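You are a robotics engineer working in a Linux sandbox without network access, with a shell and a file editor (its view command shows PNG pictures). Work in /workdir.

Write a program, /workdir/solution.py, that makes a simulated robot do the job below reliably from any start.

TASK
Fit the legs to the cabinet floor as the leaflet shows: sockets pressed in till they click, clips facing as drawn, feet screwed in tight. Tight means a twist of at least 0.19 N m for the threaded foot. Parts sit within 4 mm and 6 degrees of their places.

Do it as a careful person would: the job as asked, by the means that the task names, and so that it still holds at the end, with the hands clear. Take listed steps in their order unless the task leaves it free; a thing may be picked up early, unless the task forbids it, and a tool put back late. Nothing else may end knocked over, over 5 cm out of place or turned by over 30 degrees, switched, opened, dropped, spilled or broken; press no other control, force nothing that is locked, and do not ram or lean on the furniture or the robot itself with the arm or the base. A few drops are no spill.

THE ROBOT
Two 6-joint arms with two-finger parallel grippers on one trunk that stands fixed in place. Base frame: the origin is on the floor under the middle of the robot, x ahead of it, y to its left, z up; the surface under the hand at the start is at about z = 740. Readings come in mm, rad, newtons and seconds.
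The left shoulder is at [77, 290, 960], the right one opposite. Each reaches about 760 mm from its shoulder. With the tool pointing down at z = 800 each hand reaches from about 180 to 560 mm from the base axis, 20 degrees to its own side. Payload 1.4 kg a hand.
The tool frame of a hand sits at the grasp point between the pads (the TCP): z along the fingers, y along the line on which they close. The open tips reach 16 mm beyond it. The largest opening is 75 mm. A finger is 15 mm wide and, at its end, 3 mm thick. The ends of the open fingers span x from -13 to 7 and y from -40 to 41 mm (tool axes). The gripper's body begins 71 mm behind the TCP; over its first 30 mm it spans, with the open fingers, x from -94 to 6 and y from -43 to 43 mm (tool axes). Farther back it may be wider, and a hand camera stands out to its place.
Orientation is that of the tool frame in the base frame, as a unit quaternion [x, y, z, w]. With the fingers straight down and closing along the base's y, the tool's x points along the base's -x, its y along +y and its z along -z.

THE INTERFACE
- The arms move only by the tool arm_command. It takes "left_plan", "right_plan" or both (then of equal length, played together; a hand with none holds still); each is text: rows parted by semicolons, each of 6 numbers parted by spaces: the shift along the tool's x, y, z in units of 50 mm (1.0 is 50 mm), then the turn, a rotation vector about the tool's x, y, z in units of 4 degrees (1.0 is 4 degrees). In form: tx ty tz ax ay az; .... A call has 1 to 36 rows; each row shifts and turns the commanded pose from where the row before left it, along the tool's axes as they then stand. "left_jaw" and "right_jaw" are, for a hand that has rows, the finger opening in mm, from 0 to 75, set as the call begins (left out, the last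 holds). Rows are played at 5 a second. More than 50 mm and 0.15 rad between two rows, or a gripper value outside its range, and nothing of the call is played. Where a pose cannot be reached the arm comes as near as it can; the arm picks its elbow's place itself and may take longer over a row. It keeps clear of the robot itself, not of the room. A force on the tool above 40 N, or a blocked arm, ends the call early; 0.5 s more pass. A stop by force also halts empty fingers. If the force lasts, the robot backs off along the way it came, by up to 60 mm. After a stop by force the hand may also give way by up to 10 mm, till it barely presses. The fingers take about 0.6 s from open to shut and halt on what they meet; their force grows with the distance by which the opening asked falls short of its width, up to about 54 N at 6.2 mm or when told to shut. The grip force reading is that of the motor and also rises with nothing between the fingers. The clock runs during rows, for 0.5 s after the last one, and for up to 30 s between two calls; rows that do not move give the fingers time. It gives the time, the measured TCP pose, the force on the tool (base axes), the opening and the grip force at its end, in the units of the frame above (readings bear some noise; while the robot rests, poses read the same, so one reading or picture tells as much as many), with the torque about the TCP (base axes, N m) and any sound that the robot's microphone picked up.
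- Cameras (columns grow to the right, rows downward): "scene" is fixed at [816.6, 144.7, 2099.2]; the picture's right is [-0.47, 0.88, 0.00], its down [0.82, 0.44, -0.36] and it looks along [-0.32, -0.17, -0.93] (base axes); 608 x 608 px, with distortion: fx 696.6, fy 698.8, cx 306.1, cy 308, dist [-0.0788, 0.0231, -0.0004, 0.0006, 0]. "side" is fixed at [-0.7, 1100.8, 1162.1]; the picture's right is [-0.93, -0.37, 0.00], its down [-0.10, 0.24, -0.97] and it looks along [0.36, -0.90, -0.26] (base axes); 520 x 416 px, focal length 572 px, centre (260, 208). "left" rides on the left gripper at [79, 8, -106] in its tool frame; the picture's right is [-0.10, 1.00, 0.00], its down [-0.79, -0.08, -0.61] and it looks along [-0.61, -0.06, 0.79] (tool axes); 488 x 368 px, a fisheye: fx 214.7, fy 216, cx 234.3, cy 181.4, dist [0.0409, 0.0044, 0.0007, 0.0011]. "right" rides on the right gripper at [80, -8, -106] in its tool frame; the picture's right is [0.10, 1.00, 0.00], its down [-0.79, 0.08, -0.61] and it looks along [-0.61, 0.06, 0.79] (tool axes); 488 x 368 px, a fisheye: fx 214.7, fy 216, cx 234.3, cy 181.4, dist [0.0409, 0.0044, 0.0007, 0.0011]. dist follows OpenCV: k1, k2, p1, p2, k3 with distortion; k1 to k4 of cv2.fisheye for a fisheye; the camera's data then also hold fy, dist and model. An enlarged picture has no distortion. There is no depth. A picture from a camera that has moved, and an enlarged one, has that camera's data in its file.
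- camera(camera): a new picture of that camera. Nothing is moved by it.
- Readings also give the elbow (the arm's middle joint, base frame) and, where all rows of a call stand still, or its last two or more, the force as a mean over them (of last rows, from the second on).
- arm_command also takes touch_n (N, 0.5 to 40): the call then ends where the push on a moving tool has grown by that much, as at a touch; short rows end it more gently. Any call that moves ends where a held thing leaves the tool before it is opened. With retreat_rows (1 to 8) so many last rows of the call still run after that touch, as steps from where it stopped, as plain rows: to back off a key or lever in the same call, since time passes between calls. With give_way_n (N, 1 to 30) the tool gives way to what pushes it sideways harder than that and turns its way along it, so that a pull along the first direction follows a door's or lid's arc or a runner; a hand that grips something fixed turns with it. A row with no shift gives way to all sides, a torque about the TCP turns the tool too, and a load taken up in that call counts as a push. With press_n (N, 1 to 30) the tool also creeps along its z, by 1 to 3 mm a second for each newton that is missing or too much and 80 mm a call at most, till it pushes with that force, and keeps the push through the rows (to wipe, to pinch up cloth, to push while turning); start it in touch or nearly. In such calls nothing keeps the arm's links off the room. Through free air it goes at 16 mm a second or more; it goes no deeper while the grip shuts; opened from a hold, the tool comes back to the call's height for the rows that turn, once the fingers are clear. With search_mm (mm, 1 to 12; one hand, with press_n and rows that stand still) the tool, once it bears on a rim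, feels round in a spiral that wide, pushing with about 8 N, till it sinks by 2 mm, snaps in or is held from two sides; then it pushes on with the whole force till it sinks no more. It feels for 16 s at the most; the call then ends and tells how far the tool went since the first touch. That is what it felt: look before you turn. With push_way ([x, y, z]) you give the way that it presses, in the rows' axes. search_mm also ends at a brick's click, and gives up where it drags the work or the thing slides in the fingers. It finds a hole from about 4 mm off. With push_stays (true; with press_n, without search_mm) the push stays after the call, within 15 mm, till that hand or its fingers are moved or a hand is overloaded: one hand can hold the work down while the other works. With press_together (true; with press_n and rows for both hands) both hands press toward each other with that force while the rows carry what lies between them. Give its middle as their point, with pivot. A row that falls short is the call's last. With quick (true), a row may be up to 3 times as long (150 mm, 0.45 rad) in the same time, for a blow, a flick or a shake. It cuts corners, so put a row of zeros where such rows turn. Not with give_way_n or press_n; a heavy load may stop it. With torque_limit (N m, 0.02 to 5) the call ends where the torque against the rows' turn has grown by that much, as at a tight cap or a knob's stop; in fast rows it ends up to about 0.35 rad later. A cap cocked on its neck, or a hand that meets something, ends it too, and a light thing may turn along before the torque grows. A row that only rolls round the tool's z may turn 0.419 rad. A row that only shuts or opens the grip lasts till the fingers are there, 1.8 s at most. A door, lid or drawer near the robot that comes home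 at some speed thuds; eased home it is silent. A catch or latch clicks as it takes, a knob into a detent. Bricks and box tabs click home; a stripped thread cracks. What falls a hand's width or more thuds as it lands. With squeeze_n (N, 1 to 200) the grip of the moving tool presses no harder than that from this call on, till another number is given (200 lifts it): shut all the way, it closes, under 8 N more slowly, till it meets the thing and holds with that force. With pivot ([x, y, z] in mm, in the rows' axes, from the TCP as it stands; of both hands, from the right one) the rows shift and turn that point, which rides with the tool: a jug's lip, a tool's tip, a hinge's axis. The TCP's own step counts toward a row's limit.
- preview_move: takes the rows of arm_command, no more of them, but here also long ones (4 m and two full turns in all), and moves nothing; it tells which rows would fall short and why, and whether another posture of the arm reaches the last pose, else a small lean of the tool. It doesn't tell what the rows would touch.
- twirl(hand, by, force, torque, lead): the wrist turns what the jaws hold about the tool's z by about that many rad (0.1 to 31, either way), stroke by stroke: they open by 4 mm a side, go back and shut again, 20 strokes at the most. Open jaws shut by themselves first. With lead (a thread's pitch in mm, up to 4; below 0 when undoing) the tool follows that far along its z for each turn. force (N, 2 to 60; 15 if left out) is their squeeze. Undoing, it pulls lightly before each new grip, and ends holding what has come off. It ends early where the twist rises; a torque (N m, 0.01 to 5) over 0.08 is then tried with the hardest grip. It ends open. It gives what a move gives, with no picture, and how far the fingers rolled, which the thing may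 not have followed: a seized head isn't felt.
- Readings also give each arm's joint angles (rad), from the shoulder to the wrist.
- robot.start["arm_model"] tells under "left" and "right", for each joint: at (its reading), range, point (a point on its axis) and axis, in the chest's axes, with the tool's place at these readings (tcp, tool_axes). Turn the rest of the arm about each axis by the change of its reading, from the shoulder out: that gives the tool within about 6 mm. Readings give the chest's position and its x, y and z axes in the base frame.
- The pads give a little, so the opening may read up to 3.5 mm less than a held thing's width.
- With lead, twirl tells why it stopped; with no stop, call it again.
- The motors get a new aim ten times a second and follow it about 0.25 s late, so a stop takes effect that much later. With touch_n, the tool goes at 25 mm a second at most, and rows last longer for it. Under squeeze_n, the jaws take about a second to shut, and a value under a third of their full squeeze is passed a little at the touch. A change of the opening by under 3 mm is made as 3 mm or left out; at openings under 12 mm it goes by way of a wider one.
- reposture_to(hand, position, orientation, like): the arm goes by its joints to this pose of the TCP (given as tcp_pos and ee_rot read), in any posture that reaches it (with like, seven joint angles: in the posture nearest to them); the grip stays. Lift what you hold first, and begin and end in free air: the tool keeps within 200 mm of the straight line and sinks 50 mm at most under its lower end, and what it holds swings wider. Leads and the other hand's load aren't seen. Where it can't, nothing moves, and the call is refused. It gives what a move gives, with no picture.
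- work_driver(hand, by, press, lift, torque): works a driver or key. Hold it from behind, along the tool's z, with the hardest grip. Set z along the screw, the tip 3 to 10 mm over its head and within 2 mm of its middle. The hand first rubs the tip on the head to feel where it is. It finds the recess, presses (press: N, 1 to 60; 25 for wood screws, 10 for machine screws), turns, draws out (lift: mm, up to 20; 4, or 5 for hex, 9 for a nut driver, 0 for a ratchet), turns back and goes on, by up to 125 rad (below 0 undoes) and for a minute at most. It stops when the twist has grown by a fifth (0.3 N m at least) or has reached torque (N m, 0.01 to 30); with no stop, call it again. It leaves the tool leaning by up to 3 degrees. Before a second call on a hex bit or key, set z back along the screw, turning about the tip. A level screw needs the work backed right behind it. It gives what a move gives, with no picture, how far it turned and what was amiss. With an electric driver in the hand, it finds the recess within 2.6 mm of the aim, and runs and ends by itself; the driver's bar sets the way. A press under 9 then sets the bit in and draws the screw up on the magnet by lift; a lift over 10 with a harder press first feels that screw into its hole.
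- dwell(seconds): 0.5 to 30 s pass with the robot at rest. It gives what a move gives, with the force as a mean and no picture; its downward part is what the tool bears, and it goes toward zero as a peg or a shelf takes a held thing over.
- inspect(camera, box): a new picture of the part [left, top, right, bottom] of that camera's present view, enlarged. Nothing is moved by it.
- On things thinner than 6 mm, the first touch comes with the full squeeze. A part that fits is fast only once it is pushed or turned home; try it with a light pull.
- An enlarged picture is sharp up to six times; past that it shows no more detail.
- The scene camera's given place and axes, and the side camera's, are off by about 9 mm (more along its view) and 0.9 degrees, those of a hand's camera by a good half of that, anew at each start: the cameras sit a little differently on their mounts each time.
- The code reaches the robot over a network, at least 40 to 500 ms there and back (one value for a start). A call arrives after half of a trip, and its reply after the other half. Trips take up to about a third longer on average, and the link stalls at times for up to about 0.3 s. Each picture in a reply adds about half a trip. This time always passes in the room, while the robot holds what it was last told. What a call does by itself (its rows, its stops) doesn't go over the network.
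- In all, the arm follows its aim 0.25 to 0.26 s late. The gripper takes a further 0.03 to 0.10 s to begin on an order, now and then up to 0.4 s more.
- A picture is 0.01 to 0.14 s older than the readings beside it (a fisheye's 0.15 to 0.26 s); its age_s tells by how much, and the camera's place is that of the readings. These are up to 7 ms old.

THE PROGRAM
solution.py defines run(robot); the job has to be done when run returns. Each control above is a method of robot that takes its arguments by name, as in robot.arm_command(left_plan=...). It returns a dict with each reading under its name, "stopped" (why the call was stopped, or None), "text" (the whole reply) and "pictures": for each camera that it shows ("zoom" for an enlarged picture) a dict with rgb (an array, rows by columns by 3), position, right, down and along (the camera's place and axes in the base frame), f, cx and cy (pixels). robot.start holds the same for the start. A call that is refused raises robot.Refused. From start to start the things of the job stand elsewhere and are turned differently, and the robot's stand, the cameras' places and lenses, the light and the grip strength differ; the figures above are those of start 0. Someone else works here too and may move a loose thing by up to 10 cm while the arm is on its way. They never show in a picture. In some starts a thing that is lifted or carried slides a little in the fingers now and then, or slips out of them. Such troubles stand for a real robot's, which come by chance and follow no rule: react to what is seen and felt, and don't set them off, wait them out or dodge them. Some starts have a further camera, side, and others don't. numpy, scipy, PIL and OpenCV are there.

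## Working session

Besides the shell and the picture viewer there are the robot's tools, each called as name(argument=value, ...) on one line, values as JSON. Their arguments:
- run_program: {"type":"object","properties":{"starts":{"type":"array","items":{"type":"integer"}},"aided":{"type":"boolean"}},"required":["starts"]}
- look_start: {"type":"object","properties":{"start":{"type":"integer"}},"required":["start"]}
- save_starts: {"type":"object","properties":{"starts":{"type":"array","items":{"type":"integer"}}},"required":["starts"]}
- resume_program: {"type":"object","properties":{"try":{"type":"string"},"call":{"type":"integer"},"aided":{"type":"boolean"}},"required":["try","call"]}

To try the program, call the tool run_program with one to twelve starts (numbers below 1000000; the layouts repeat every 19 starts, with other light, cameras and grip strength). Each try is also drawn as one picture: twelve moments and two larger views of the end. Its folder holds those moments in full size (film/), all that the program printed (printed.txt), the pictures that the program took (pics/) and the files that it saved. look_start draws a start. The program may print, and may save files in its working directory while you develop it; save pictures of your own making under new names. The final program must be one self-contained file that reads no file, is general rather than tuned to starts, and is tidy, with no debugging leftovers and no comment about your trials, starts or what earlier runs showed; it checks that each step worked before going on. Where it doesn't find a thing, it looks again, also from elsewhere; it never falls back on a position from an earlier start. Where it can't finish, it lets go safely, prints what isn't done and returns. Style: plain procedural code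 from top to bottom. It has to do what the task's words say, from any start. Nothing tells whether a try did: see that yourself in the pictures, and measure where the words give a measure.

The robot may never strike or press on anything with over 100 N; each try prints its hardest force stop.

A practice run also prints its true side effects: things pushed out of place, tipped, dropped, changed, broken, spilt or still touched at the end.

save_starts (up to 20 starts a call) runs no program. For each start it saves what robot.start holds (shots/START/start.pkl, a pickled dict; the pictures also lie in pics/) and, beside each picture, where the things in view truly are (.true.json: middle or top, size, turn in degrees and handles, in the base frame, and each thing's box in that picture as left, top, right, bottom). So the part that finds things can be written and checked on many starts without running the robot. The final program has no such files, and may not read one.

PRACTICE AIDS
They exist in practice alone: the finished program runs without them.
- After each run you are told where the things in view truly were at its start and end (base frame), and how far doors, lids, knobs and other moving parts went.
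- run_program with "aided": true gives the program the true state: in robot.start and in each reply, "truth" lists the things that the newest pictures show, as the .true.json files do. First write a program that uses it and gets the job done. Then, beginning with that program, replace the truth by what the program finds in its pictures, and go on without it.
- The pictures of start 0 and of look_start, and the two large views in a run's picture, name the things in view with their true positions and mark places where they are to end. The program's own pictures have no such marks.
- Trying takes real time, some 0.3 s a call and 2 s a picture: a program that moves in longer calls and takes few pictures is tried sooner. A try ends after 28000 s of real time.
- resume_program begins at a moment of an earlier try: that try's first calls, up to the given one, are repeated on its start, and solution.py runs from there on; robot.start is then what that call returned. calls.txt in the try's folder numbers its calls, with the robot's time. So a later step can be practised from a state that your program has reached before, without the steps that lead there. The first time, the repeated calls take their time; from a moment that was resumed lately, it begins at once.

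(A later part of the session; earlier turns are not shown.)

```bash
cd /workdir; cat src/j_plan.py src/k_travel.py src/l_survey.py
```

```text
def skin(pieces, step):
    """Points about `step` apart on convex pieces."""
    mix = np.array([(i, j, 12 - i - j) for i in range(13) for j in range(13 - i)]) / 12
    P = np.vstack(pieces + [(mix @ V[ConvexHull(V).simplices]).reshape(-1, 3) for V in pieces])
    return P[np.unique(np.floor(P / step), axis=0, return_index=True)[1]]

BULK = dict(SHAPES, clip=[drum(20.6, 0, 14)] + SHAPES["clip"][-2:])
BULK_FACES = {kind: [faces(V) for V in pieces] for kind, pieces in BULK.items()}
PART_SKIN = {kind: skin(pieces, 12) for kind, pieces in BULK.items()}
JAW_SKIN = np.vstack([skin(jaw_pieces(0)[2:3], 7), skin(jaw_pieces(0)[3::2], 16)])
PALM_SKIN = skin(PALM + CAMERA, 22)
# The tops count as 8 mm lower than they are, as fingertips may come closer to them than to other things.
TOPS = [block(-260, 480, -900, 460, 600, TABLE_Z - 8), block(*BOARD, 700, BOARD_Z - 8),
        block(-FLOOR_X, FLOOR_X, -FLOOR_Y, FLOOR_Y, 700, FLOOR_Z - 8)]
ROOM = [(faces(V), V) for V in TOPS + FIXTURES]
# The robot's shelf, column and shoulders, with the room that it keeps round them.
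TRUNK = [(faces(V), V) for V in [block(-80, 173, -443, 443, 750, 863), drum(68, 850, 1700, 12)]
         + [drum(64, 850, 1015, 12) + [60, y, 0] for y in (-300, 300)]]
FAR = 30.0

def hand_skin(opening):
    jaw = JAW_SKIN + [0, opening / 2, 0]
    return np.vstack([jaw, jaw * [1, -1, 1], PALM_SKIN])

def placed(solids, T):
    return [(F @ np.linalg.inv(T), moved(T, V)) for F, V in solids]

def solids_of(parts):
    return [s for p in parts for s in placed(zip(BULK_FACES[p["kind"]], BULK[p["kind"]]), p["T"])]

def obstacles(arm, parts, ignored=()):
    return ROOM + placed(TRUNK, arm["stand"] @ nudge(arm["errors"][:6])) + solids_of(
        p for p in parts if not p.get("held") and not any(p is other for other in ignored))

def clearance(P, solids, far=FAR):
    """How far each set of points stays from the solids, up to far."""
    gaps = np.full(len(P), far)
    low, high = P.min(1) - far, P.max(1) + far
    for F, V in solids:
        a, b = V.min(0), V.max(0)
        sets = np.flatnonzero(((low < b) & (high > a)).all(1))
        if len(sets):
            near = P[sets]
            i, j = np.nonzero(((near > a - far) & (near < b + far)).all(2))
            np.minimum.at(gaps, sets[i], (near[i, j] @ F[:, :3].T + F[:, 3]).max(1))
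    return gaps

def room_for(arm, q, points, solids):
    """The clearance of the arm at these joint angles, with these points in its tool's frame."""
    T = true_pose(arm, q)
    _, _, joints = skeleton(arm["chain"], q + bend(arm, q, 0))
    links = np.concatenate([joints[:, 3:5], np.array([[0.3, 0.7], [0.6, 0.4]]) @ joints[:, 2:4]], 1)
    links = moved(arm["stand"] @ nudge(arm["errors"][:6]), links)
    return np.minimum(clearance(moved(T, points).astype(np.float32), solids), clearance(links, solids, FAR + 45) - 45)

def pointing(p, heading=0.0, pitch=0.0):
    """A tool pose at p whose fingers lean by pitch from straight down toward the heading, both in degrees."""
    heading, pitch = np.broadcast_arrays(np.radians(heading), np.radians(pitch))
    return frame(turn(np.multiply.outer(heading, UP)) @ np.diag([-1.0, 1, -1]) @ turn(np.multiply.outer(pitch, [0, -1, 0])), p)

def list_grips(kind):
    """The tool's poses in a part's frame by which it can be held, each with its width and a cost."""
    holds = {"socket": [(35, 0, 41, 0), (12.7, 6, 56, 6), (4, 6, 34, 6)], "tube": [(77, 0, 32, 0), (55, 4, 32, 1), (28, 4, 32, 6)],
             "foot": [(39, 0, 55.4, 0), (38, 8, 55.4, 1), (12, 4, 22, 3)], "clip": [(9, 10, 41.2, 0)]}[kind]
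    spins = [s + half for s in (-28, -14, 0, 14, 28) for half in (0, 180)] if kind == "clip" else [0]
    grips = [(pointing([0, 0, height], spin, pitch) @ frame(p=[0, 0, -back]), width, cost + np.sin(np.radians(spin)) ** 2 * 4)
             for height, back, width, cost in holds for spin in spins for pitch in np.r_[-170:-40:10, -40:41:5, 50:181:10]]
    if kind == "clip":
        grips += [(frame(turn([np.pi / 2, 0, 0])) @ pointing([25, 7, 0], 0, pitch) @ frame(p=[0, 0, -6]), 14, 6)
                  for pitch in range(0, 360, 15)]
    own = solids_of([{"kind": kind, "T": np.eye(4)}])
    return [g for g in grips if clearance(moved(g[0], hand_skin(g[1] + 3))[None], own)[0] > 0.4]

GRIPS = {kind: list_grips(kind) for kind in SHAPES}

def opening_for(width):
    return min(width + 17, 75.0)

def above_ground(T, points):
    P = moved(T, points)
    return (P[..., 2] - ground(P[..., 0], P[..., 1])).min(-1)

def options(arm, kind, T, solids, rise, grips=None):
    """For each grip, the cost and the pose of the best way to have the hand at a part in pose T, and up to `rise` above."""
    grips = grips or GRIPS[kind]
    spins = frame(turn(np.multiply.outer(np.radians([0] if kind == "clip" else np.arange(0, 360, 12)), UP)))
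    tools = T @ spins @ np.array([g[0] for g in grips])[:, None]
    cost = np.full(tools.shape[:2], np.inf)
    index = np.nonzero(tools[..., 2, 2] < -0.17)
    poses = tools[index]
    if len(poses):
        q = joints_for(arm, raised(poses[:, None], np.array([0, 0.4 * rise, rise])))
        spare = leeway(arm["chain"], q).min(1)
        widths = np.array([g[1] for g in grips])[index[0]]
        own = solids_of([{"kind": kind, "T": T}])
        room = np.zeros(len(poses))
        for width in set(widths):
            points = hand_skin(opening_for(width))
            k = np.flatnonzero((spare > 0.07) & (widths == width))
            k = k[above_ground(poses[k], np.vstack([points, hand_skin(width)[:2 * len(JAW_SKIN)]])) > 1.5]
            for step in range(3):
                here = np.minimum(room_for(arm, q[k, step], points, solids), 12 + 3 * step) if len(k) else 0
                if len(k) and step:
                    here *= clearance(moved(raised(poses[k], 14.0 * step), points), own) > 1.5
                room[k] = np.minimum(room[k], here) if step else here
                k = k[room[k] > 2.5]
        tilt = np.degrees(np.arccos(-poses[:, 2, 2].clip(-1, 1)))
        cost[index] = np.where(room > 2.5, 300 / (room ** 2 + 1) + (tilt / 22) ** 2 + 30 * poses[:, 2, 1] ** 2
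                               + 0.25 / np.maximum(spare, 0.05) + 0.15 * q[:, 0, 5] ** 2, np.inf)
    best = cost.argmin(1)
    rows = np.arange(len(grips))
    return cost[rows, best] + [g[2] / 2 for g in grips], tools[rows, best]

def stations(kind, parts, rests):
    """Poses on the middle of the floor in which a part can be set down to be taken anew."""
    poses = [resting(kind, rest, heading, x, y) for x in (-75, -10) for y in (-70, 0, 70) for rest in rests
             for heading in (np.arange(0, 6.2, np.pi / 6) if kind == "clip" or rest[1] % 180 else [0.0])]
    room = clearance(moved(np.array(poses), PART_SKIN[kind]), solids_of(parts))
    return [T for T, r in zip(poses, room) if r > 20]

def first_move(arms, parts, candidates, ends):
    """The cheapest of: an arm, a part, the hand's pose at it and a grip, with that grip's cost in ends added."""
    moves = [(np.inf,)]
    for arm, end in zip(arms, ends):
        usable = np.flatnonzero(np.isfinite(end))
        for part in candidates if len(usable) else ():
            grips = [GRIPS[part["kind"]][i] for i in usable]
            cost, tools = options(arm, part["kind"], part["T"], obstacles(arm, parts, [part]), 55, grips)
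            cost += end[usable] + 8 * part.get("failures", 0)
            i = cost.argmin()
            moves.append((cost[i], arm, part, tools[i], usable[i]))
    return min(moves, key=lambda move: move[0])

def plan_move(arms, parts, candidates, goal, rise, leg):
    """The next move that brings one of the candidates toward the goal: (arm, part, hand's pose, grip, station or None)."""
    kind = candidates[0]["kind"]
    finish = [options(arm, kind, goal, obstacles(arm, parts, leg), rise)[0] + 4 * (arm["side"] * goal[1, 3] < 0) for arm in arms]
    for cost in finish:
        cost[[g[2] > 5 for g in GRIPS[kind]]] = np.inf
    move = first_move(arms, parts, candidates, finish)
    best = move + (None,)
    for rests in ([(0, 0)], RESTS[kind][:3 if kind == "socket" else 2] if kind != "tube" else [(0, 0), (0, 180)]):
        poses = stations(kind, parts, rests) if best[0] > 22 else []
        if poses:
            table = np.array([[options(arm, kind, T, obstacles(arm, parts), 45)[0] for T in poses] for arm in arms])
            ends = np.array(finish)
            for _ in range(3):
                onward = table + (table + ends[:, None]).min((0, 2))[:, None] + 8
                ends = np.minimum(ends, onward.min(1))
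            move = first_move(arms, parts, candidates, onward.min(1))
            if move[0] < best[0]:
                best = move + (poses[onward[[arm is move[1] for arm in arms].index(True), :, move[4]].argmin()],)
    log("  plan %.1f" % best[0])  #DEV
    return best[1:] if np.isfinite(best[0]) else None

def carried(arm, opening=None):
    """Points on the hand and on what it holds."""
    points = hand_skin(max(arm["width"], opening or 0))
    return np.vstack([points, moved(arm["grip"], PART_SKIN[arm["held"]["kind"]])]) if arm["held"] else points

def find_path(arm, goal, points, solids):
    """Joint angles that lead to those of the goal with room to spare, or None."""
    chain, start = arm["chain"], arm["q"]
    ends = np.array([start, goal])
    at_ends = room_for(arm, ends, points, solids)
    def ways_up(q):
        T = true_pose(arm, q)
        inward = unit((moved(arm["stand"], chain["point"][0]) - T[:3, 3]) * [1, 1, 0])
        Q = joints_for(arm, np.array([frame(turn(tip * np.cross(UP, inward)) @ T[:3, :3], T[:3, 3] + up * UP + back * inward)
                                      for up in (25, 50, 80, 110, 150, 200) for tip in (0, 0.3, 0.6, -0.3) for back in (0, 50, -50)]))
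        Q = Q[leeway(chain, Q) > 0.04]
        return [q, *Q[room_for(arm, Q, points, solids) > 12]] if len(Q) else [q]
    def length(a, b):
        return np.linalg.norm((a - b) * [4, 4, 3, 2, 2, 0.7])
    def free(a, b, margin):
        Q = np.vstack([a, spaced(arm, [a, b], 12)])
        away = np.linalg.norm(true_pose(arm, Q)[:, None, :3, 3] - true_pose(arm, ends)[:, :3, 3], axis=-1)
        return np.all(room_for(arm, Q, points, solids) > np.minimum(margin, (at_ends - 2 + 0.07 * away).min(1)))
    ups, downs = ways_up(start), ways_up(goal)
    pairs = sorted((length(start, a) + length(a, b) + length(b, goal), i, j) for i, a in enumerate(ups) for j, b in enumerate(downs))
    for margin in (22, 9):
        up_free, down_free, tried = {}, {}, 0
        for _, i, j in pairs:
            if i not in up_free:
                up_free[i] = free(start, ups[i], margin)
            if up_free[i] and j not in down_free:
                down_free[j] = free(downs[j], goal, margin)
            if up_free[i] and down_free[j] and tried < 400:
                tried += 1
                if free(ups[i], downs[j], margin):
                    return [ups[i]] * 2 * (i > 0) + [downs[j]] * 2 * (j > 0) + [goal]
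    return None

PARKED = np.array([-1.38, 0.25, 1.4, 1.4, 1.57, 0.0])

def check(ok, trouble):
    if not ok:
        raise RuntimeError(trouble)

def go(arm, Q, **settings):
    """Plays a move, and checks that it ran to its end and that what the hand held is still in it."""
    reply = play(arm, Q, **settings)
    if arm["held"] and arm["width"] < arm["held width"] - 5:
        arm["held"]["held"], arm["held"] = False, None
        check(False, "a part slipped out of the fingers")
    check(arm["aim"] is not None, "a move was stopped")
    return reply

def straight(arm, T, **settings):
    """Goes straight to the pose T. Gives how far the tool stays above it."""
    Q = line(arm, T)
    check(leeway(arm["chain"], Q).min() > -0.02, "a pose is out of reach")
    go(arm, Q, **settings)
    return true_pose(arm)[2, 3] - T[2, 3]

def travel(arm, parts, q, wait=2, jaw=None):
    path = find_path(arm, q, carried(arm, jaw), obstacles(arm, parts))
    check(path is not None, "there is no clear way for the arm")
    go(arm, path, wait=wait, jaw=jaw)

def within_reach(arm, T):
    """Joint angles for the pose T, or for that pose tipped outward or drawn in as little as it takes."""
    inward = unit((moved(arm["stand"], arm["chain"]["point"][0]) - T[:3, 3]) * [1, 1, 0])
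    tries = sorted((tip + back / 120, tip, back) for tip in np.arange(0, 0.9, 0.07) for back in (0, 30, 60, 100, 150))
    Q = joints_for(arm, np.array([frame(turn(tip * np.cross(UP, inward)) @ T[:3, :3], T[:3, 3] + back * inward) for _, tip, back in tries]))
    return Q[np.minimum(leeway(arm["chain"], Q), 0.1).argmax()]

def park(arms, parts, busy=None):
    for arm in arms:
        if arm is not busy and np.abs(arm["q"] - PARKED).max() > 0.2:
            travel(arm, parts, PARKED, 2)
            arm["aim"] = None

def relieve(arm):
    """Takes the push off the tool."""
    anchor(arm)
    go(arm, [arm["goal"]], wait=1)

def let_go(arm, rise):
    """Opens the fingers where they stand and draws the hand straight up."""
    relieve(arm)
    if arm["held"]:
        arm["held"].update(T=true_pose(arm) @ arm["grip"], held=False)
    arm["held"] = None
    stay(arm, 3, opening_for(arm["width"]))
    straight(arm, raised(true_pose(arm), rise), step=20, wait=2)

# Places of the left hand, with its heading, from which to look over the bench; the right hand takes their mirror images.
LOOKOUTS = [[(-70, 110, 950, -20), (-20, 250, 945, 50), (-70, 340, 960, 0), (-20, 400, 945, -45), (50, 350, 935, 10)],
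            [(20, 40, 950, -60), (30, 200, 960, 0), (-120, 280, 950, 70), (-120, 400, 950, -20), (110, 380, 930, 30), (110, 270, 930, -30)]]
ZOOMS = [(-190, 290, 190, 470), (-190, 200, -470, -190), (-190, 170, -230, 230)]

def scene_views(robot, stand, parts):
    """Enlarged pictures of the scene camera, placed by the edges of the floor and the board."""
    scene = view_of(robot.camera(camera="scene")["pictures"]["scene"])
    given, scene["T"] = scene["T"], stand @ scene["T"]
    scene["hidden"] = paint(scene, [SHELF], stand, 6) | paint(scene, [moved(p["T"], np.vstack(SHAPES[p["kind"]])) for p in parts], grow=2)
    locate(scene, [h for h in HOLES if not any(p.get("hole") == h for p in parts)], np.r_[[10] * 3, [0.016] * 3], 0.03)
    views = []
    for region in ZOOMS:
        uv = np.clip(project(scene, block(*region, TABLE_Z, TABLE_Z + 120)), 0, scene["rgb"].shape[1::-1])
        view = view_of(robot.inspect(camera="scene", box=[int(v) for v in (*uv.min(0), *uv.max(0))])["pictures"]["zoom"])
        view["T"] = scene["T"] @ np.linalg.inv(given) @ view["T"]
        view["hidden"] = paint(view, [SHELF], stand, 8)
        keep(view)  #DEV
        views.append(view)
    return views

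def look_from(arm, parts, x, y, z, heading):
    travel(arm, parts, within_reach(arm, pointing([x, arm["side"] * y, z], arm["side"] * heading)), 2, 75)
    return look(arm, parts)

def get_to_know(arm):
    """Learns how an arm's readings err and where its camera sits, over the bare floor."""
    for x, y, heading in ((-90, 100, -20), (-50, 70, -40), (-20, 100, 0)):
        look_from(arm, [], x + 20, y + 10, 950, heading)
        look_from(arm, [], x, y, 865, heading)
        seated = seat_camera(arm)
        go(arm, [within_reach(arm, raised(true_pose(arm), 80))])
        if seated and len(arm["sights"]) > 1:
            return
    check(False, "the %s hand's camera doesn't find the floor" % arm["hand"])

def survey(arms, parts):
    """Looks over the whole bench for the parts that are not yet fitted, and again from elsewhere if some are missing."""
    park(arms, parts)
    fitted = [p for p in parts if p.get("hole")]
    views = scene_views(arms[0]["robot"], arms[0]["stand"], fitted)
    for lookouts in LOOKOUTS:
        for arm in arms:
            if not arm["sights"]:
                get_to_know(arm)
            views += [look_from(arm, fitted, *place) for place in lookouts]
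            park(arms, fitted)
        found = sorted(find_parts(views, fitted), key=lambda p: -p["share"])
        for p in found:  #DEV
            log(" found", p["kind"], p["rest"], middle(p).round(), "%.2f" % p["share"], p["rivals"])  #DEV
            versus(p)  #DEV
        for p in found:
            p["failures"] = sum(old.get("failures", 0) for old in parts if np.linalg.norm(middle(old) - middle(p)) < 10)
        parts[:] = [p for kind in SHAPES for p in [p for p in fitted + found if p["kind"] == kind][:4]]
        if len(parts) == 4 * len(SHAPES):
            break

def check_places(view, parts):
    """Checks that the loose parts which the view shows still lie where they did."""
    for part in parts:
        if not part.get("hole") and not part.get("held") and facing([view], middle(part)):
            tint = colour_at(view, part["kind"], part["T"])
            if len(tint) > 60 and tint.mean() < 0.2: log("   tint", part["kind"], middle(part).round(), len(tint), tint.mean())  #DEV
            check(len(tint) < 60 or tint.mean() > -0.4, "a %s is no longer where it was" % part["kind"])

def but(parts, part):
    return [p for p in parts if p is not part]
```

```bash
cd /workdir; cat src/m_handle.py src/n_screw.py
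```

```text
SEAT = {"socket": 759.0, "tube": 774.0, "clip": 800.0, "foot": 861.0}
MOUTH = {"socket": FLOOR_Z, "tube": 800.0, "clip": 879.0, "foot": 879.0}
SQUEEZE = {"socket": 200, "tube": 200, "clip": 25, "foot": 200}

def refit(views, parts, part):
    """Measures a loose part anew. Gives the shift from its old pose to the new one."""
    doubt = [4, 4, 0.7, 0, 0, 0.15] if part.get("rest") else [4, 4, 2, 0.08, 0.08, 0.15]
    if part["kind"] != "clip" and abs(part["T"][2, 2]) > 0.99:
        doubt[5] = 0
    T, share = fit_part(hiding(views, but(parts, part)), part["kind"], part["T"], doubt, (9, 6, 4, 3, 2, 2))
    log("  refit", show(gap(part["T"], T)), "%.2f" % share)  #DEV
    check(share > 0.2, "a %s isn't seen where it was" % part["kind"])
    shift, part["T"] = T @ np.linalg.inv(part["T"]), T
    versus(part, "refit")  #DEV
    return shift

def fetch(arm, parts, part, tool, grip):
    """Picks a part up by this grip."""
    kind, width = part["kind"], GRIPS[part["kind"]][grip][1]
    part["failures"] = part.get("failures", 0) + 1
    travel(arm, parts, within_reach(arm, raised(tool, max(915 - tool[2, 3], 80))), 2, opening_for(width))
    views = [look(arm, parts)]
    check_places(views[0], parts)
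    tool = refit(views, parts, part) @ tool
    travel(arm, parts, joints_for(arm, raised(tool, 55)), 3)
    views.append(look(arm, parts))
    check_places(views[1], parts)
    tool = refit(views[-1 if part.get("rest") else 0:], parts, part) @ tool
    settle(arm, raised(tool, min(moved(part["T"], np.vstack(SHAPES[kind]))[:, 2].max() - tool[2, 3] + 24, 45)), within=1.5)
    above = straight(arm, tool, step=8, wait=3)
    rep(arm, "down %.1f" % above)  #DEV
    if 1.5 < above < 5:
        above = straight(arm, raised(tool, -above / 2), step=4, wait=2) - above / 2
    check(above < 5, "the fingers met something beside a %s" % kind)
    stay(arm, 1, 0, squeeze_n=SQUEEZE[kind])
    stay(arm, 2)
    rep(arm, "shut")  #DEV
    check(-4.5 < arm["width"] - width < 2.5, "a %s isn't rightly between the fingers" % kind)
    arm["grip"] = np.linalg.inv(true_pose(arm)) @ part["T"]
    arm["grip"][1, 3] = np.linalg.inv(GRIPS[kind][grip][0])[1, 3]
    arm["held"], arm["held width"], part["held"] = part, arm["width"], True
    straight(arm, raised(true_pose(arm), 55), step=12)
    part["failures"] -= 1

def sharpened(zoom):
    """Search widths that suit an enlarged picture, for a fit that is already near."""
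    return np.maximum(np.array([4, 2.5, 1.6, 1.1, 1.1]) * zoom["f"][0] / 215, 2)

def fit_held(arm, parts, view):
    """Measures how the part lies in the fingers. Gives whether it is seen there."""
    part, tool, grip = arm["held"], true_pose(arm), arm["grip"]
    kind, others = part["kind"], but(parts, part)
    views, edges = hiding([view], others), part_edges(kind, 1.0)
    doubt = [2.5, 0.6, 2.5, 0.012, 0.07, 0.012, 0.15 if kind == "clip" else 1e-4]
    place = lambda x: tool @ nudge(x[:6]) @ grip @ frame(turn(x[6] * UP))
    starts = [(0, 0, 0, 0)] + [(0, 0, 0, 0.25), (0, 0, 0, -0.25)] * (kind == "clip") + [
        (0, 6, 0, 0), (0, 0, 0.2, 0), (0, 0, -0.2, 0), (6, 0, 0, 0), (-6, 0, 0, 0), (0, 12, 0, 0), (0, 5, 0.4, 0), (0, 5, -0.4, 0)]
    fits = []
    for along, out, tip, spin in starts:
        fits.append(fit_edges(views, edges, place, doubt, (10, 7, 5, 3, 2, 2), [along, 0, out, 0, tip, 0, spin], 0.5))
        if fits[-1][1] > 0.75 * fits[-1][2]:
            break
    x, matched, seen, _ = max(fits, key=lambda fit: fit[1] / (fit[2] + 20))
    log("  held", show(x[:6]), "%.1f" % np.degrees(x[6]), matched, seen, len(fits))  #DEV
    zoom = close_up(arm, view, moved(place(x), np.vstack(SHAPES[kind])))
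    x, matched, seen, _ = fit_edges(hiding([zoom], others), edges, place, doubt, sharpened(zoom), x, 0.7)
    log("  zoom", show(x[:6]), "%.1f" % np.degrees(x[6]), matched, seen, "swell %.1f" % DEV["swell"])  #DEV
    if matched > 0.4 * seen + 10:
        arm["grip"], part["T"] = np.linalg.inv(tool) @ place(x), place(x)
    versus(part, "held")  #DEV
    return matched > 0.4 * seen + 10

def fit_lean(views, parts, tube):
    """Measures how a tube leans in its socket."""
    pivot = frame(p=[*tube["hole"], SEAT["tube"] + 8])
    place = lambda x: pivot @ nudge(np.r_[x[:2], 0, x[2:], 0]) @ frame(p=-8 * UP)
    start = np.r_[0, 0, turn_of(tube["T"][:3, :3])[:2]] if tube["T"][2, 2] < 1 else None
    x, matched, seen, _ = fit_edges(hiding(views, but(parts, tube)), part_edges("tube"), place, [0.6, 0.6, 0.04, 0.04], (8, 5, 3, 2, 2), start, 0.4)
    log("  lean", show(np.r_[x[:2], 0, x[2:], 0]), matched, seen, "top", moved(place(x), [0, 0, 105])[:2] - tube["hole"])  #DEV
    if matched > 0.4 * seen + 10:
        tube["T"] = place(x)
    versus(tube, "lean")  #DEV

def hand_for(arm, parts, goal, rise, ignored=()):
    """The cost and the hand's pose of the best way to hold the part at the goal, as it lies in the fingers now."""
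    grips = [(np.linalg.inv(arm["grip"]), arm["held width"], 0)]
    cost, tools = options(arm, arm["held"]["kind"], goal, obstacles(arm, parts, ignored), rise, grips)
    return cost[0], tools[0]

def show_held(arm, parts, tool):
    """Holds the part near this pose with nothing but the white floor behind it, and measures it there.

    Gives the picture, or None if the part isn't seen in the fingers from two places.
    """
    held = arm["held"]
    shifts = np.array([(x, y, z) for x in range(-120, 151, 15) for y in range(-180, 181, 15) for z in (0, 25, 50)], float)
    poses = frame(p=shifts) @ tool
    eye, corners = moved(poses, arm["mount"][:3, 3]), moved(poses @ arm["grip"], np.vstack(BULK[held["kind"]]))
    sight = unit(corners.mean(1) - eye)
    behind = eye + sight * ((FLOOR_Z - eye[:, 2]) / np.minimum(sight[:, 2], -0.1))[:, None]
    others = np.vstack([moved(p["T"], PART_SKIN[p["kind"]][::6]) for p in but(parts, held)] + [UP])
    spread = (unit(corners - eye[:, None]) @ sight[..., None]).min(1)
    crowd = ((unit(others - eye[:, None]) @ sight[..., None])[..., 0] > spread - 0.01).sum(1)
    cost = np.maximum(np.abs(behind[:, :2]) - [70, 85], 0).sum(1) + 0.3 * np.linalg.norm(shifts, axis=1) + 6 * np.minimum(crowd, 25)
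    Q = joints_for(arm, poses)
    cost[leeway(arm["chain"], Q) < 0.06] = np.inf
    for _ in range(2):
        best = np.argsort(cost)[:min(200, np.isfinite(cost).sum())]
        check(len(best), "a pose is out of reach")
        i = best[np.minimum(room_for(arm, Q[best], carried(arm), obstacles(arm, parts)), 12).argmax()]
        travel(arm, parts, Q[i], 3)
        view = look(arm, parts)
        if fit_held(arm, parts, view):
            return view
        cost += 100 * (np.linalg.norm(shifts - shifts[i], axis=1) < 50)
    return None

def bear_down(arm, T):
    """Pushes straight down toward T, harder step by step, to just under the arm's force stop."""
    push = 16
    for _ in range(5):
        reply = play(arm, line(arm, T), step=8, wait=2, push=-push * UP)
        rep(arm, "push %.0f" % push)  #DEV
        force = reply[arm["hand"] + "_wrist_force"][2]
        if arm["aim"] is None or force > (28 if arm["clicked"] else 34):
            break
        push += min(36 - force, 12)
    relieve(arm)

def press_socket(arm, seated):
    """Presses the socket home from just over its hole, with a new grip if it sticks half way. Gives whether it clicked."""
    arm["clicked"] = False
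    above = straight(arm, raised(seated, 5), step=4, wait=2)
    rep(arm, "touch %.1f" % (above + 5))  #DEV
    versus(dict(arm["held"], T=true_pose(arm) @ arm["grip"]), "touch", True)  #DEV
    for _ in range(3):
        bear_down(arm, raised(seated, 2))
        rep(arm, "eased")  #DEV
        if arm["clicked"] or true_pose(arm)[2, 3] - seated[2, 3] > 7:
            break
        stay(arm, 3, opening_for(arm["width"]))
        settle(arm, raised(seated, 4))
        stay(arm, 1, 0)
    return arm["clicked"]

def slide_on(arm, entered, seated):
    """Lowers a part that fits loosely, first a little way and then to its seat. Gives whether it got there."""
    above = straight(arm, entered, step=5, wait=2)
    rep(arm, "enter %.1f" % above)  #DEV
    if above > 6:
        return False
    above = straight(arm, raised(seated, -3), step=8, wait=2)
    rep(arm, "seat %.1f" % (above - 3))  #DEV
    if above > 4.5:
        above = straight(arm, raised(seated, -3), step=8, wait=3, push=-8 * UP)
        rep(arm, "seat %.1f" % (above - 3))  #DEV
    return above < 6

def rise_over(kind, goal):
    return MOUTH[kind] - goal[2, 3] + 14

def put_in(arm, parts, goal, hole):
    """Fits the held part at its place. Gives whether that worked; if not, the part is still held."""
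    part = arm["held"]
    kind, rise = part["kind"], rise_over(part["kind"], goal)
    leg = [p for p in parts if p.get("hole") == hole]
    tube = next((p for p in leg if p["kind"] == "tube"), None)
    for aside in ((0, 0), (0, 0), (1.5, 0), (-1.5, 0), (0, 1.5), (0, -1.5)):
        cost, seated = hand_for(arm, parts, goal, rise, leg)
        if not np.isfinite(cost):
            return False
        upright = seated @ arm["grip"]
        views = [show_held(arm, parts, raised(seated, rise + 12))]
        if views[0] is None or not np.isfinite(hand_for(arm, parts, goal, rise, leg)[0]):
            return False
        seated = frame(p=seated[:3, :2] @ aside * [1, 1, 0]) @ upright @ np.linalg.inv(arm["grip"])
        tip = arm["grip"][:3, 3]
        for close in (False, True):
            if tube:
                fit_lean(views[-1:] if kind == "clip" else views, parts, tube)
            lean = moved(tube["T"], HEIGHT["tube"] * UP)[:2] - hole if tube else np.zeros(2)
            mouth = frame(p=[*lean, rise - 14]) @ seated
            if not close:
                travel(arm, parts, joints_for(arm, raised(mouth, 16)), 0)
            if not close or np.linalg.norm((moved(true_pose(arm), tip) - moved(mouth, tip))[:2]) > 0.8:
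                settle(arm, raised(mouth, 5), point=tip, within=0.8 if close else 1.2)
            if not close:
                views.append(look(arm, parts))
                versus(part, "hover")  #DEV
        # A clip tips off its rest unless the back of its ring lies against the tube.
        seated = frame(p=-2.5 * (kind == "clip") * goal[:3, 0]) @ seated
        if press_socket(arm, seated) if kind == "socket" else slide_on(arm, raised(mouth, -12), seated):
            versus(dict(part, T=true_pose(arm) @ arm["grip"]), "seated", True)  #DEV
            let_go(arm, max(rise, 40))
            part.update(T=goal, hole=hole)
            return True
        relieve(arm)
        straight(arm, raised(mouth, 16), step=10)
    return False

def set_down(arm, parts, station):
    """Puts the held part down in the station's pose, and measures where it has come to rest."""
    part = arm["held"]
    cost, tool = hand_for(arm, parts, station, 45)
    check(np.isfinite(cost), "a %s can't be set down" % part["kind"])
    level = tool @ arm["grip"]
    show_held(arm, parts, raised(tool, 45))
    tool = level @ np.linalg.inv(arm["grip"])
    travel(arm, parts, joints_for(arm, raised(tool, 25)), 2)
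    look(arm, parts)
    settle(arm, raised(tool, 12), within=3)
    straight(arm, raised(tool, -2), step=4, wait=2)
    rep(arm, "set down")  #DEV
    let_go(arm, 45)
    part.update(T=level, rest=True)
    go(arm, [within_reach(arm, raised(true_pose(arm), 50))], wait=2)
    refit([look(arm, parts)], parts, part)

GRIP_Z = 888.0
RUN_DOWN = 1150.0

def leaning(hole, way, by):
    """The move that leans a leg by so many degrees this way, about its root."""
    root = frame(p=[*hole, SEAT["tube"] + 11])
    return root @ frame(turn(np.radians(by) * np.cross(UP, way))) @ np.linalg.inv(root)

def plan_strokes(arms, parts, hole):
    """The arm, and the hand's poses in 10 degree steps, for the best clockwise stroke on a foot."""
    best = (-np.inf, None, None)
    headings = np.arange(180, -181, -10)
    for arm in arms:
        solids = obstacles(arm, parts, [p for p in parts if p.get("hole") == hole and p["kind"] in ("tube", "foot")])
        for pitch in range(0, 46, 5):
            poses = pointing([*hole, GRIP_Z], headings, pitch)
            Q = joints_for(arm, raised(poses[:, None], np.array([-6, 40])))
            ok = (leeway(arm["chain"], Q).min(1) > 0.12) & (room_for(arm, Q[:, 0], hand_skin(75), solids) > 7)
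            first = 0
            for i in range(len(ok)):
                if not ok[i]:
                    first = i + 1
                elif i > first and np.abs(Q[i, 0] - Q[i - 1, 0]).max() > 0.6:
                    first = i
                merit = min(i - first, 16) - pitch / 4 - 0.2 * abs(Q[(first + i) // 2, 0, 5]) + (arm["side"] * hole[1] > 0) * 3
                if 4 <= i - first <= 16 and merit > best[0]:
                    best = (merit, arm, poses[first:i + 1])
    check(best[1], "no hand can turn a foot")
    return best[1:]

def twist_on(arm, reply):
    """The twist that the fingers bear about their own length."""
    return -float(np.array(reply[arm["hand"] + "_torque"]) @ skeleton(arm["chain"], arm["q"])[0][:3, 2])

def grip_foot(arm):
    stay(arm, 1, 0, squeeze_n=200)
    check(abs(arm["width"] - 55) < 4, "a foot isn't rightly between the fingers")

def tighten(arm, parts, poses, hole, way):
    """Twists a seated foot tight. Its tube would spin along, so it is pressed down and leant against its socket's wall."""
    shoulder = moved(arm["stand"], arm["chain"]["point"][0])[:2] - hole
    push = -min(36, 13000 / (np.linalg.norm(shoulder) - 20)) * UP
    lean, twists = 5.0, []
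    for _ in range(4):
        go(arm, [joints_for(arm, poses[0])], step=44, wait=2)
        grip_foot(arm)
        Q = joints_for(arm, leaning(hole, way, lean) @ poses)
        play(arm, Q[:1], step=10, push=push)
        rep(arm, "lean")  #DEV
        if arm["aim"] is not None:
            twists.append(twist_on(arm, play(arm, Q[1:], step=25, push=push)))
            rep(arm, " tight %.1f %.0f %.2f" % (lean, -push[2], twists[-1]))  #DEV
            versus(next(p for p in parts if p.get("hole") == hole and p["kind"] == "foot"), "tight", True)  #DEV
            versus(next(p for p in parts if p.get("hole") == hole and p["kind"] == "tube"))  #DEV
        if arm["aim"] is None:
            push *= 0.88
        else:
            lean += 0.6 * (twists[-1] < 0.34)
            go(arm, [joints_for(arm, poses[-1])], step=15, push=0.6 * push)
        relieve(arm)
        stay(arm, 1, 75)
        if len(twists) > 1 and min(twists[-2:]) > 0.3:
            break
    return twists

def screw(arms, parts, foot):
    """Runs a foot down in strokes and tightens it."""
    hole = foot["hole"]
    arm, poses = plan_strokes(arms, parts, hole)
    log("strokes", hole, arm["hand"], len(poses), "pitch %.0f" % np.degrees(np.arccos(min(1, -poses[0][2, 2]))))  #DEV
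    park(arms, parts, arm)
    travel(arm, parts, joints_for(arm, raised(poses[0], 40)), 3, 75)
    look(arm, parts)
    settle(arm, raised(poses[0], 34), within=2)
    straight(arm, poses[0], step=10, wait=2)
    openings = [-p["T"][:3, 0] for p in parts if p.get("hole") == hole and p["kind"] == "clip"]
    way = unit(sum(openings) if openings else (moved(arm["stand"], arm["chain"]["point"][0]) - [*hole, 0]) * [1, 1, 0])
    Q, leant = joints_for(arm, poses), joints_for(arm, leaning(hole, way, 4.0) @ poses)
    at = 0
    while foot.setdefault("turned", 0) < RUN_DOWN:
        go(arm, Q[at::-1], step=44, wait=1)
        at = min(len(Q) - 1, int((RUN_DOWN - foot["turned"]) / 10) + 1)
        grip_foot(arm)
        reply = go(arm, leant[[0, 0, *range(at + 1)]], step=44, wait=1, push=-18 * UP)
        foot["turned"] += 10 * at
        rep(arm, "turn %.2f" % twist_on(arm, reply))  #DEV
        versus(foot, "turn", True)  #DEV
        versus(next(p for p in parts if p.get("hole") == hole and p["kind"] == "tube"))  #DEV
        leg_state(hole, "turn")  #DEV
        go(arm, Q[[at]], step=10, wait=1)
        stay(arm, 1, 75)
    first = len(Q) // 2 - 2
    go(arm, Q[np.linspace(at, first, abs(at - first) + 1).astype(int)], step=44)
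    tighten(arm, parts, poses[first:first + 5], hole, way)
    straight(arm, raised(true_pose(arm), 40), step=20, wait=2)
    foot["T"] = raised(foot["T"], -13)
    foot["tight"] = True
    leg_state(hole, "tight")  #DEV
```

```bash
cd /workdir; cat src/o_clips.py src/y_run.py src/z_dev.py build.py
```

```text
# A clip's plate outweighs its ring, so it tips over the rim that it rests on, unless the ring's ends bear on the tube.
RIM, OUTWARD = 20.3, 2.7

def look_at(arm, parts, point, way):
    """A picture that shows a point clear of the fingers and of other legs, from low down on about this side of it."""
    swing, slope, far, heading, pitch = (v.ravel() for v in np.meshgrid(
        np.radians(np.arange(-45, 46, 15)), [0.6, 0.9, 1.3], [170, 220], np.arange(-180, 180, 20), [-20, 0, 20, 40]))
    poses = pointing([0, 0, 0], heading, pitch)
    eye = point + far[:, None] * unit(UP + slope[:, None] * (turn(np.multiply.outer(swing, UP)) @ way))
    poses[:, :3, 3] = eye - moved(poses, arm["mount"][:3, 3])
    sight = unit(moved(np.linalg.inv(poses @ arm["mount"]), point))
    hand = unit(moved(np.linalg.inv(arm["mount"]), np.vstack(jaw_pieces(75))))
    good = np.flatnonzero((sight[:, 2] > 0.8) & (np.abs(sight[:, 1]) < 0.5) & ((sight @ hand.T).max(1) < 0.965))
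    Q = joints_for(arm, poses[good])
    cost = (3 * np.abs(swing) + far / 100 - 2 * slope)[good] + 0.5 * np.linalg.norm(Q - arm["q"], axis=1)
    reached = leeway(arm["chain"], Q) > 0.08
    check(reached.any(), "a pose is out of reach")
    Q = Q[reached][np.argsort(cost[reached])[:400]]
    travel(arm, parts, Q[np.minimum(room_for(arm, Q, hand_skin(75), obstacles(arm, parts)), 18).argmax()], 3, 75)
    return look(arm, parts)

def clip_pose(goal, x):
    """A clip's pose on its leg, from its shift outward, aside and up, its roll and tip over the rim, and its turn."""
    return goal @ frame(turn(x[5] * UP)) @ frame(turn([x[3], x[4], 0]), [RIM, x[1], x[2]]) @ frame(p=[x[0] - RIM, 0, 0])

def measure_clip(arm, parts, clip):
    """Finds how a clip lies on its leg, from beside its plate."""
    goal, hole = clip["goal"], clip["hole"]
    leg = [drum(16.5, goal[2, 3] + HEIGHT["clip"], MOUTH["clip"]) + [*hole, 0]]
    over = [p for p in parts if p["kind"] in ("clip", "foot") and p.get("hole") and p["T"][2, 3] > goal[2, 3] + 10]
    edges, doubt = part_edges("clip", 1.0), [3, 2, 1.5, 0.03, 0.5, 3]
    turns = np.radians(np.arange(-180, 180, 6))
    for swing in (0, 0, 0.7, -0.7, 2):
        side = unit(clip["T"][:3, 1] * [1, 1, 0])
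        side = turn(swing * UP) @ side * -np.sign(side[:2] @ hole)
        view = look_at(arm, parts, moved(clip["T"], [15, 0, 7]), side)
        view, zoom = (dict(v, hidden=v["hidden"] | paint(v, leg, grow=2))
                      for v in hiding([view, close_up(arm, view, moved(goal, drum(42, 0, 14)))], over))
        cover = np.array([colour_at(view, "clip", goal @ frame(turn(a * UP))).sum() for a in turns])
        peaks = np.flatnonzero((cover >= np.roll(cover, 1)) & (cover > np.roll(cover, -1)))
        fits = []
        for a in (clip.get("lie", np.zeros(6))[5], *turns[peaks[np.argsort(-cover[peaks])[:3]]]):
            for out, tip in ((OUTWARD, 0.04), (-1, 0.22)):
                x = fit_edges([view], edges, lambda x: clip_pose(goal, x), doubt, (6, 4, 3, 2), [out, 0, 0, 0, tip, a], 0.5)[0]
                fits.append(fit_edges([zoom], edges, lambda x: clip_pose(goal, x), doubt, sharpened(zoom)[1:], x, 0.7))
        x, matched, seen, _ = max(fits, key=lambda fit: fit[1] ** 1.5 / (fit[2] + 20))
        log("  CLIP", zoom["n"], show(x), matched, seen, moved(np.linalg.inv(clip_pose(goal, x)), view["T"][:3, 3]).round())  #DEV
        fit_edges([zoom], edges, lambda x: clip_pose(goal, x), doubt, (2,), x, 0.7); KEPT[-1]["fit"] = zoom.get("fit")  #DEV
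        if matched > 0.35 * seen + 10 and np.abs(x[:3]).max() < 6:
            clip.update(lie=x, T=clip_pose(goal, x))
            if matched > 0.5 * seen + 15 and abs(side @ clip["T"][:3, 0]) < 0.75:
                return
    check(False, "a clip isn't seen on its leg")

def sits_well(clip):
    return "lie" in clip and np.hypot(*clip["lie"][3:5] * [0.6, 1]) < np.radians(3.6) and abs(clip["lie"][5]) < np.radians(3.6)

# The tool's poses in a clip's frame for taking its plate by the ends or by the faces, each with its width and a cost.
PLATE_GRIPS = ([(pointing([34, 0, 8], heading, pitch) @ frame(p=[0, 0, -9]), 44, 6 + (pitch / 25) ** 2)
                for heading in (0, 180) for pitch in range(-70, 71, 10)]
               + [(frame(turn([0, roll, 0]), [33.15, side * 14, 5]) @ pointing([0, 0, 0], 90 * side * way, -pitch * way) @ frame(p=[0, 0, -11]),
                   4.7, (pitch / 25) ** 2 - 60 * roll) for side in (-1, 1) for way in (-1, 1) for pitch in range(20, 66, 5) for roll in (0, -0.07, -0.14)])

def plan_turn(arms, parts, clip):
    """The arm, the grip's width and the hand's poses that take a clip by its plate as far toward its goal as one grip can."""
    goal, x = clip["goal"], clip["lie"]
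    turns = np.linspace(x[5], 0, int(abs(x[5]) / 0.17) + 2)
    level = [clip_pose(goal, [OUTWARD + PULL[0], 0, 0, 0, PULL[1], a]) for a in turns]
    best = (np.inf,)
    for arm in arms:
        solids = obstacles(arm, parts, [clip])
        for grip, width, cost in PLATE_GRIPS:
            start = clip["T"] if width > 10 else frame(level[0][:3, :3], moved(clip["T"], [33, 0, 7]) - level[0][:3, :3] @ [33, 0, 7])
            poses = np.array([start, *level]) @ grip
            Q = joints_for(arm, poses[:, None] @ frame(p=np.multiply.outer([0, -20, -45], UP)))
            spare = leeway(arm["chain"], Q).min(1)
            count = np.argmin(np.r_[spare > 0.06, False])
            if count > 2:
                room = room_for(arm, Q[:count].reshape(-1, 6), hand_skin(width + 12), solids).reshape(-1, 3).min(1)
                count = np.argmin(np.r_[room > 2, False])
            if count > 2:
                cost += 300 / (room[:count].min() ** 2 + 5) + 0.25 / spare[:count].min() + (len(poses) - count) * 8 + 25 * (count < len(poses))
                best = min(best, (cost, arm, width, poses[:count]), key=lambda plan: plan[0])
    check(len(best) > 1, "no hand can get at a clip's plate")
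    return best[1:]

PULL = [0.8, -0.02]
def turn_clip(arms, parts, clip):
    """Takes a clip by its plate, levels it, turns it toward its goal and lets go of it with its ring's ends against the tube."""
    arm, width, poses = plan_turn(arms, parts, clip)
    log("TURN", clip["hole"], arm["hand"], width, len(poses), "way", (poses[0][:3, 2] @ clip["T"][:3, :3]).round(2), PULL)  #DEV
    back = lambda T, by: T @ frame(p=-by * UP)
    park(arms, parts, arm)
    travel(arm, parts, joints_for(arm, back(poses[0], 45)), 3, width + 12)
    look(arm, parts)
    settle(arm, back(poses[0], 22), poses[0][:3, 2])
    straight(arm, poses[0], step=6, wait=2)
    miss = gap(poses[0], true_pose(arm))[:3]
    rep(arm, "at plate %s" % miss.round(1))  #DEV
    check(np.linalg.norm(miss) < 5, "the fingers met something beside a clip")
    stay(arm, 1, 0, squeeze_n=30)
    stay(arm, 2)
    rep(arm, "shut")  #DEV
    leg_state(clip["hole"], "shut")  #DEV
    poses = poses[1:] @ frame(p=gap(poses[0], true_pose(arm))[:3] * [1, 0, 1] * (width > 10))
    outward = unit(poses[-1][:3, 3] * [1, 1, 0] - [*clip["hole"], 0]) if width > 10 else poses[-1][:3, 1] * np.sign(poses[-1][:2, 1] @ (poses[-1][:2, 3] - clip["hole"]))
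    go(arm, joints_for(arm, frame(p=2 * UP - (1 + PULL[0]) * outward) @ poses), step=8, wait=1)
    straight(arm, poses[-1], step=3, wait=3)
    rep(arm, "placed %s" % ((true_pose(arm) - poses[-1])[:3, 3] @ clip["goal"][:3, :3]).round(1))  #DEV
    leg_state(clip["hole"], "placed")  #DEV
    stay(arm, 4, width + 12)
    leg_state(clip["hole"], "opened")  #DEV
    straight(arm, back(true_pose(arm), 45), step=10)
    leg_state(clip["hole"], "left")  #DEV
    x = gap(clip["goal"], poses[-1] @ np.linalg.inv(poses[0]) @ clip_pose(clip["goal"], clip["lie"] * [0, 0, 0, 0, 0, 1]))
    clip.update(lie=np.r_[OUTWARD, 0, 0, 0, 0, x[5]], T=clip_pose(clip["goal"], np.r_[OUTWARD, 0, 0, 0, 0, x[5]]))

def set_clips(arms, parts, hole):
    """Brings a leg's clips level and to face as drawn. Gives whether they sit so."""
    clips = sorted((p for p in parts if p["kind"] == "clip" and p.get("hole") == hole), key=lambda p: -p["goal"][2, 3])
    for _ in range(10):
        arm = arms[int(hole[1] < 0)]
        park(arms, parts, arm)
        for clip in clips:
            measure_clip(arm, parts, clip)
        leg_state(hole, "seen")  #DEV
        amiss = [clip for clip in clips if not sits_well(clip)]
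        if not amiss:
            return True
        turn_clip(arms, parts, amiss[-1])
    return False

# The leaflet's steps: each part's hole, its underside's height over its kind's seat, and the way that a clip's plate faces.
JOB = ([(kind, hole, 0, 0) for kind in ("socket", "tube") for hole in HOLES]
       + [("clip", HOLES[0], 0, 90), ("clip", HOLES[2], 0, 90), ("clip", HOLES[2], HEIGHT["clip"], 180), ("clip", HOLES[3], 0, 180)]
       + [("foot", hole, 0, 0) for hole in HOLES])

def set_aside(arm, parts):
    """Puts down whatever the hand holds, on a free place of the floor."""
    kind = arm["held"]["kind"]
    poses = stations(kind, but(parts, arm["held"]), RESTS[kind])
    set_down(arm, parts, min(poses, key=lambda T: hand_for(arm, parts, T, 45)[0] + 10 * (T[2, 2] < 0.99)))

def recover(arms, parts):
    """Frees the hands and looks for the parts anew."""
    for arm in arms:
        if np.abs(arm["q"] - PARKED).max() > 0.2:
            if arm["held"]:
                relieve(arm)
                go(arm, [within_reach(arm, raised(true_pose(arm), 30))], step=12)
                set_aside(arm, parts)
            else:
                relieve(arm)
                stay(arm, 3, max(arm["jaw"], opening_for(arm["width"])))
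                go(arm, [within_reach(arm, raised(true_pose(arm), np.clip(925 - true_pose(arm)[2, 3], 0, 60)))], step=12)
    survey(arms, parts)

def do_step(arms, parts, step):
    """Makes the next move toward one step of the job. Gives whether the step is done."""
    kind, hole, height, heading = step
    goal = frame(turn(np.radians(heading) * UP), [*hole, SEAT[kind] + height])
    loose = [p for p in parts if p["kind"] == kind and not p.get("hole")]
    check(loose, "no loose %s is found" % kind)
    move = plan_move(arms, parts, loose, goal, rise_over(kind, goal), [p for p in parts if p.get("hole") == hole])
    check(move, "no hand can get at a %s" % kind)
    arm, part, tool, grip, station = move
    log("MOVE", step, arm["hand"], middle(part).round(), "pitch %.0f" % np.degrees(np.arccos(min(1, -tool[2, 2]))), "w", GRIPS[kind][grip][1], "" if station is None else station[:3, 2:].T.round(2).tolist())  #DEV
    park(arms, parts, arm)
    fetch(arm, parts, part, tool, grip)
    if station is not None:
        set_down(arm, parts, station)
    elif put_in(arm, parts, goal, hole):
        part["step"] = step
        part["goal"] = goal
        look(arm, parts)
        versus(part, "DONE")  #DEV
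    else:
        log("FAILED to put in")  #DEV
        set_aside(arm, parts)
    return "step" in part

def open_steps(parts):
    return [step for step in JOB if not any(p.get("step") == step for p in parts)]

def loose_feet(parts):
    return [p for p in parts if p["kind"] == "foot" and p.get("hole") and not p.get("tight")]

def work(arms, parts, done=0):
    setbacks, moves, upset = 0, 0, not parts
    while (open_steps(parts) or loose_feet(parts)) and setbacks < 5 and moves < 9:
        try:
            if upset:
                recover(arms, parts)
                upset = False
            checkpoint(arms, parts, 20 - len(open_steps(parts)) - 4 + sum("tight" in p for p in parts))  #DEV
            moves += 1
            if not open_steps(parts):
                screw(arms, parts, loose_feet(parts)[0])
                setbacks = moves = 0
            elif do_step(arms, parts, open_steps(parts)[0]):
                setbacks = moves = 0
        except RuntimeError as trouble:
            print("Setback:", trouble)
            log("SETBACK", trouble)  #DEV
            upset, setbacks = True, setbacks + 1
    park(arms, parts)
    print("Not done: %s" % (open_steps(parts),) if open_steps(parts) or loose_feet(parts) else "Done.")

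def run(robot):
    arms = [make_arm(robot, hand, np.eye(4)) for hand in ("left", "right")]
    for arm in arms:
        play(arm, [PARKED], jaw=75)
    stand = find_floor(view_of(robot.camera(camera="scene")["pictures"]["scene"]))
    for arm in arms:
        arm["stand"] = stand
    work(arms, [], 0)

OFF={0:(100,0),1:(0,0),2:(50,-50),3:(0,0),4:(50,150),5:(50,-50),6:(100,0),7:(150,50),8:(0,0),9:(100,50),10:(50,0),11:(100,150),12:(150,50),13:(150,0),14:(0,0),15:(0,50),16:(150,150),17:(50,50),18:(0,100)}
class Spy:
    def __init__(s,r): s.r=r;s.start=r.start;s.n=0;s.truth=r.start.get('truth');s.Refused=r.Refused;s.clock=r.start['clock']
    def __getattr__(s,k):
        def f(**a):
            if s.clock>DEV.get('tmax',2500)+200: raise KeyboardInterrupt
            s.n+=1;o=getattr(s.r,k)(**a);s.clock=o.get('clock',s.clock)
            if o.get('truth'): s.truth=o['truth']
            if 'heard' in o['text'] and 'snap' not in o['text']: log('HEARD',[l for l in o['text'].split('\n') if 'heard' in l])
            return o
        return f
def flush_views():
    for v in KEPT:
        w={k:x for k,x in v.items() if k not in('layers','tints','rgb')}
        w['png']=cv2.imencode('.png',v['rgb'])[1]
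        if 'hidden' in w: w['hidden']=cv2.imencode('.png',w['hidden'])[1]
        os.makedirs('views',exist_ok=True);pickle.dump(w,open('views/%d.pkl'%v['n'],'wb'))
    KEPT.clear()
def checkpoint(arms,parts,done):
    n=DEV['robot'].n;flush_views();log('CHECKPOINT',n,'done',done)
    pickle.dump(([{k:v for k,v in a.items() if k!='robot' and k!='reply'} for a in arms],parts,done,n),open('ck%d.pkl'%n,'wb'))
    if done>=DEV.get('until',99) or DEV['robot'].clock>DEV.get('tmax',2500) or os.path.exists('/workdir/STOP') or os.path.exists('STOP'): raise KeyboardInterrupt
def restore(robot):
    arms,parts,done,robot.n=pickle.load(open(DEV['resume'],'rb'))
    for a in arms:
        a['robot']=robot
        if DEV.get('call',robot.n)!=robot.n: a['aim']=None;a['q']=np.array(robot.start[a['hand']+'_joint angles'])[a['chain']['used']]
    robot.n=DEV.get('call',robot.n)
    return arms,parts,done
real_run=run
if os.path.exists('/workdir/exp.py'): exec(open('/workdir/exp.py').read())
def run(robot):
    import json,traceback
    start=int(os.getcwd().split('start')[-1].split('_')[0].split('/')[0]) if 'start' in os.getcwd() else None
    if os.path.exists('/workdir/dev.json'): DEV.update(json.load(open('/workdir/dev.json')))
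    if robot.start['clock']<1: DEV['resume']=None
    if start is None: start=DEV['start']
    DEV.update(robot=Spy(robot),log=open('log.txt','w'),centre=np.array([335+OFF[start%19][0],-105+OFF[start%19][1],0.]))
    try: work(*restore(DEV['robot'])) if DEV.get('resume') else real_run(DEV['robot'])
    except KeyboardInterrupt: print('stopped early')
    except Exception: log(traceback.format_exc());print(traceback.format_exc()[-400:])
    finally: flush_views();log('END')
import sys,glob
# build.py exp.py  -> dev solution with experiment ; build.py -> dev solution ; build.py final -> stripped
arg=sys.argv[1] if len(sys.argv)>1 else ''
fs=sorted(glob.glob('/workdir/src/[a-w]_*.py'))+([arg] if arg.endswith('.py') else sorted(glob.glob('/workdir/src/[x-z]_*.py')))
if arg.endswith('.py'): fs.insert(-1,'/workdir/xcommon.py')
s=''.join(open(f).read() for f in fs if not(arg=='final' and '_dev' in f))
if arg=='final': s=''.join(l for l in s.splitlines(True) if '#DEV' not in l)
compile(s,'solution.py','exec')
open('/workdir/solution.py','w').write(s);print(len(s.splitlines()),'lines')
```

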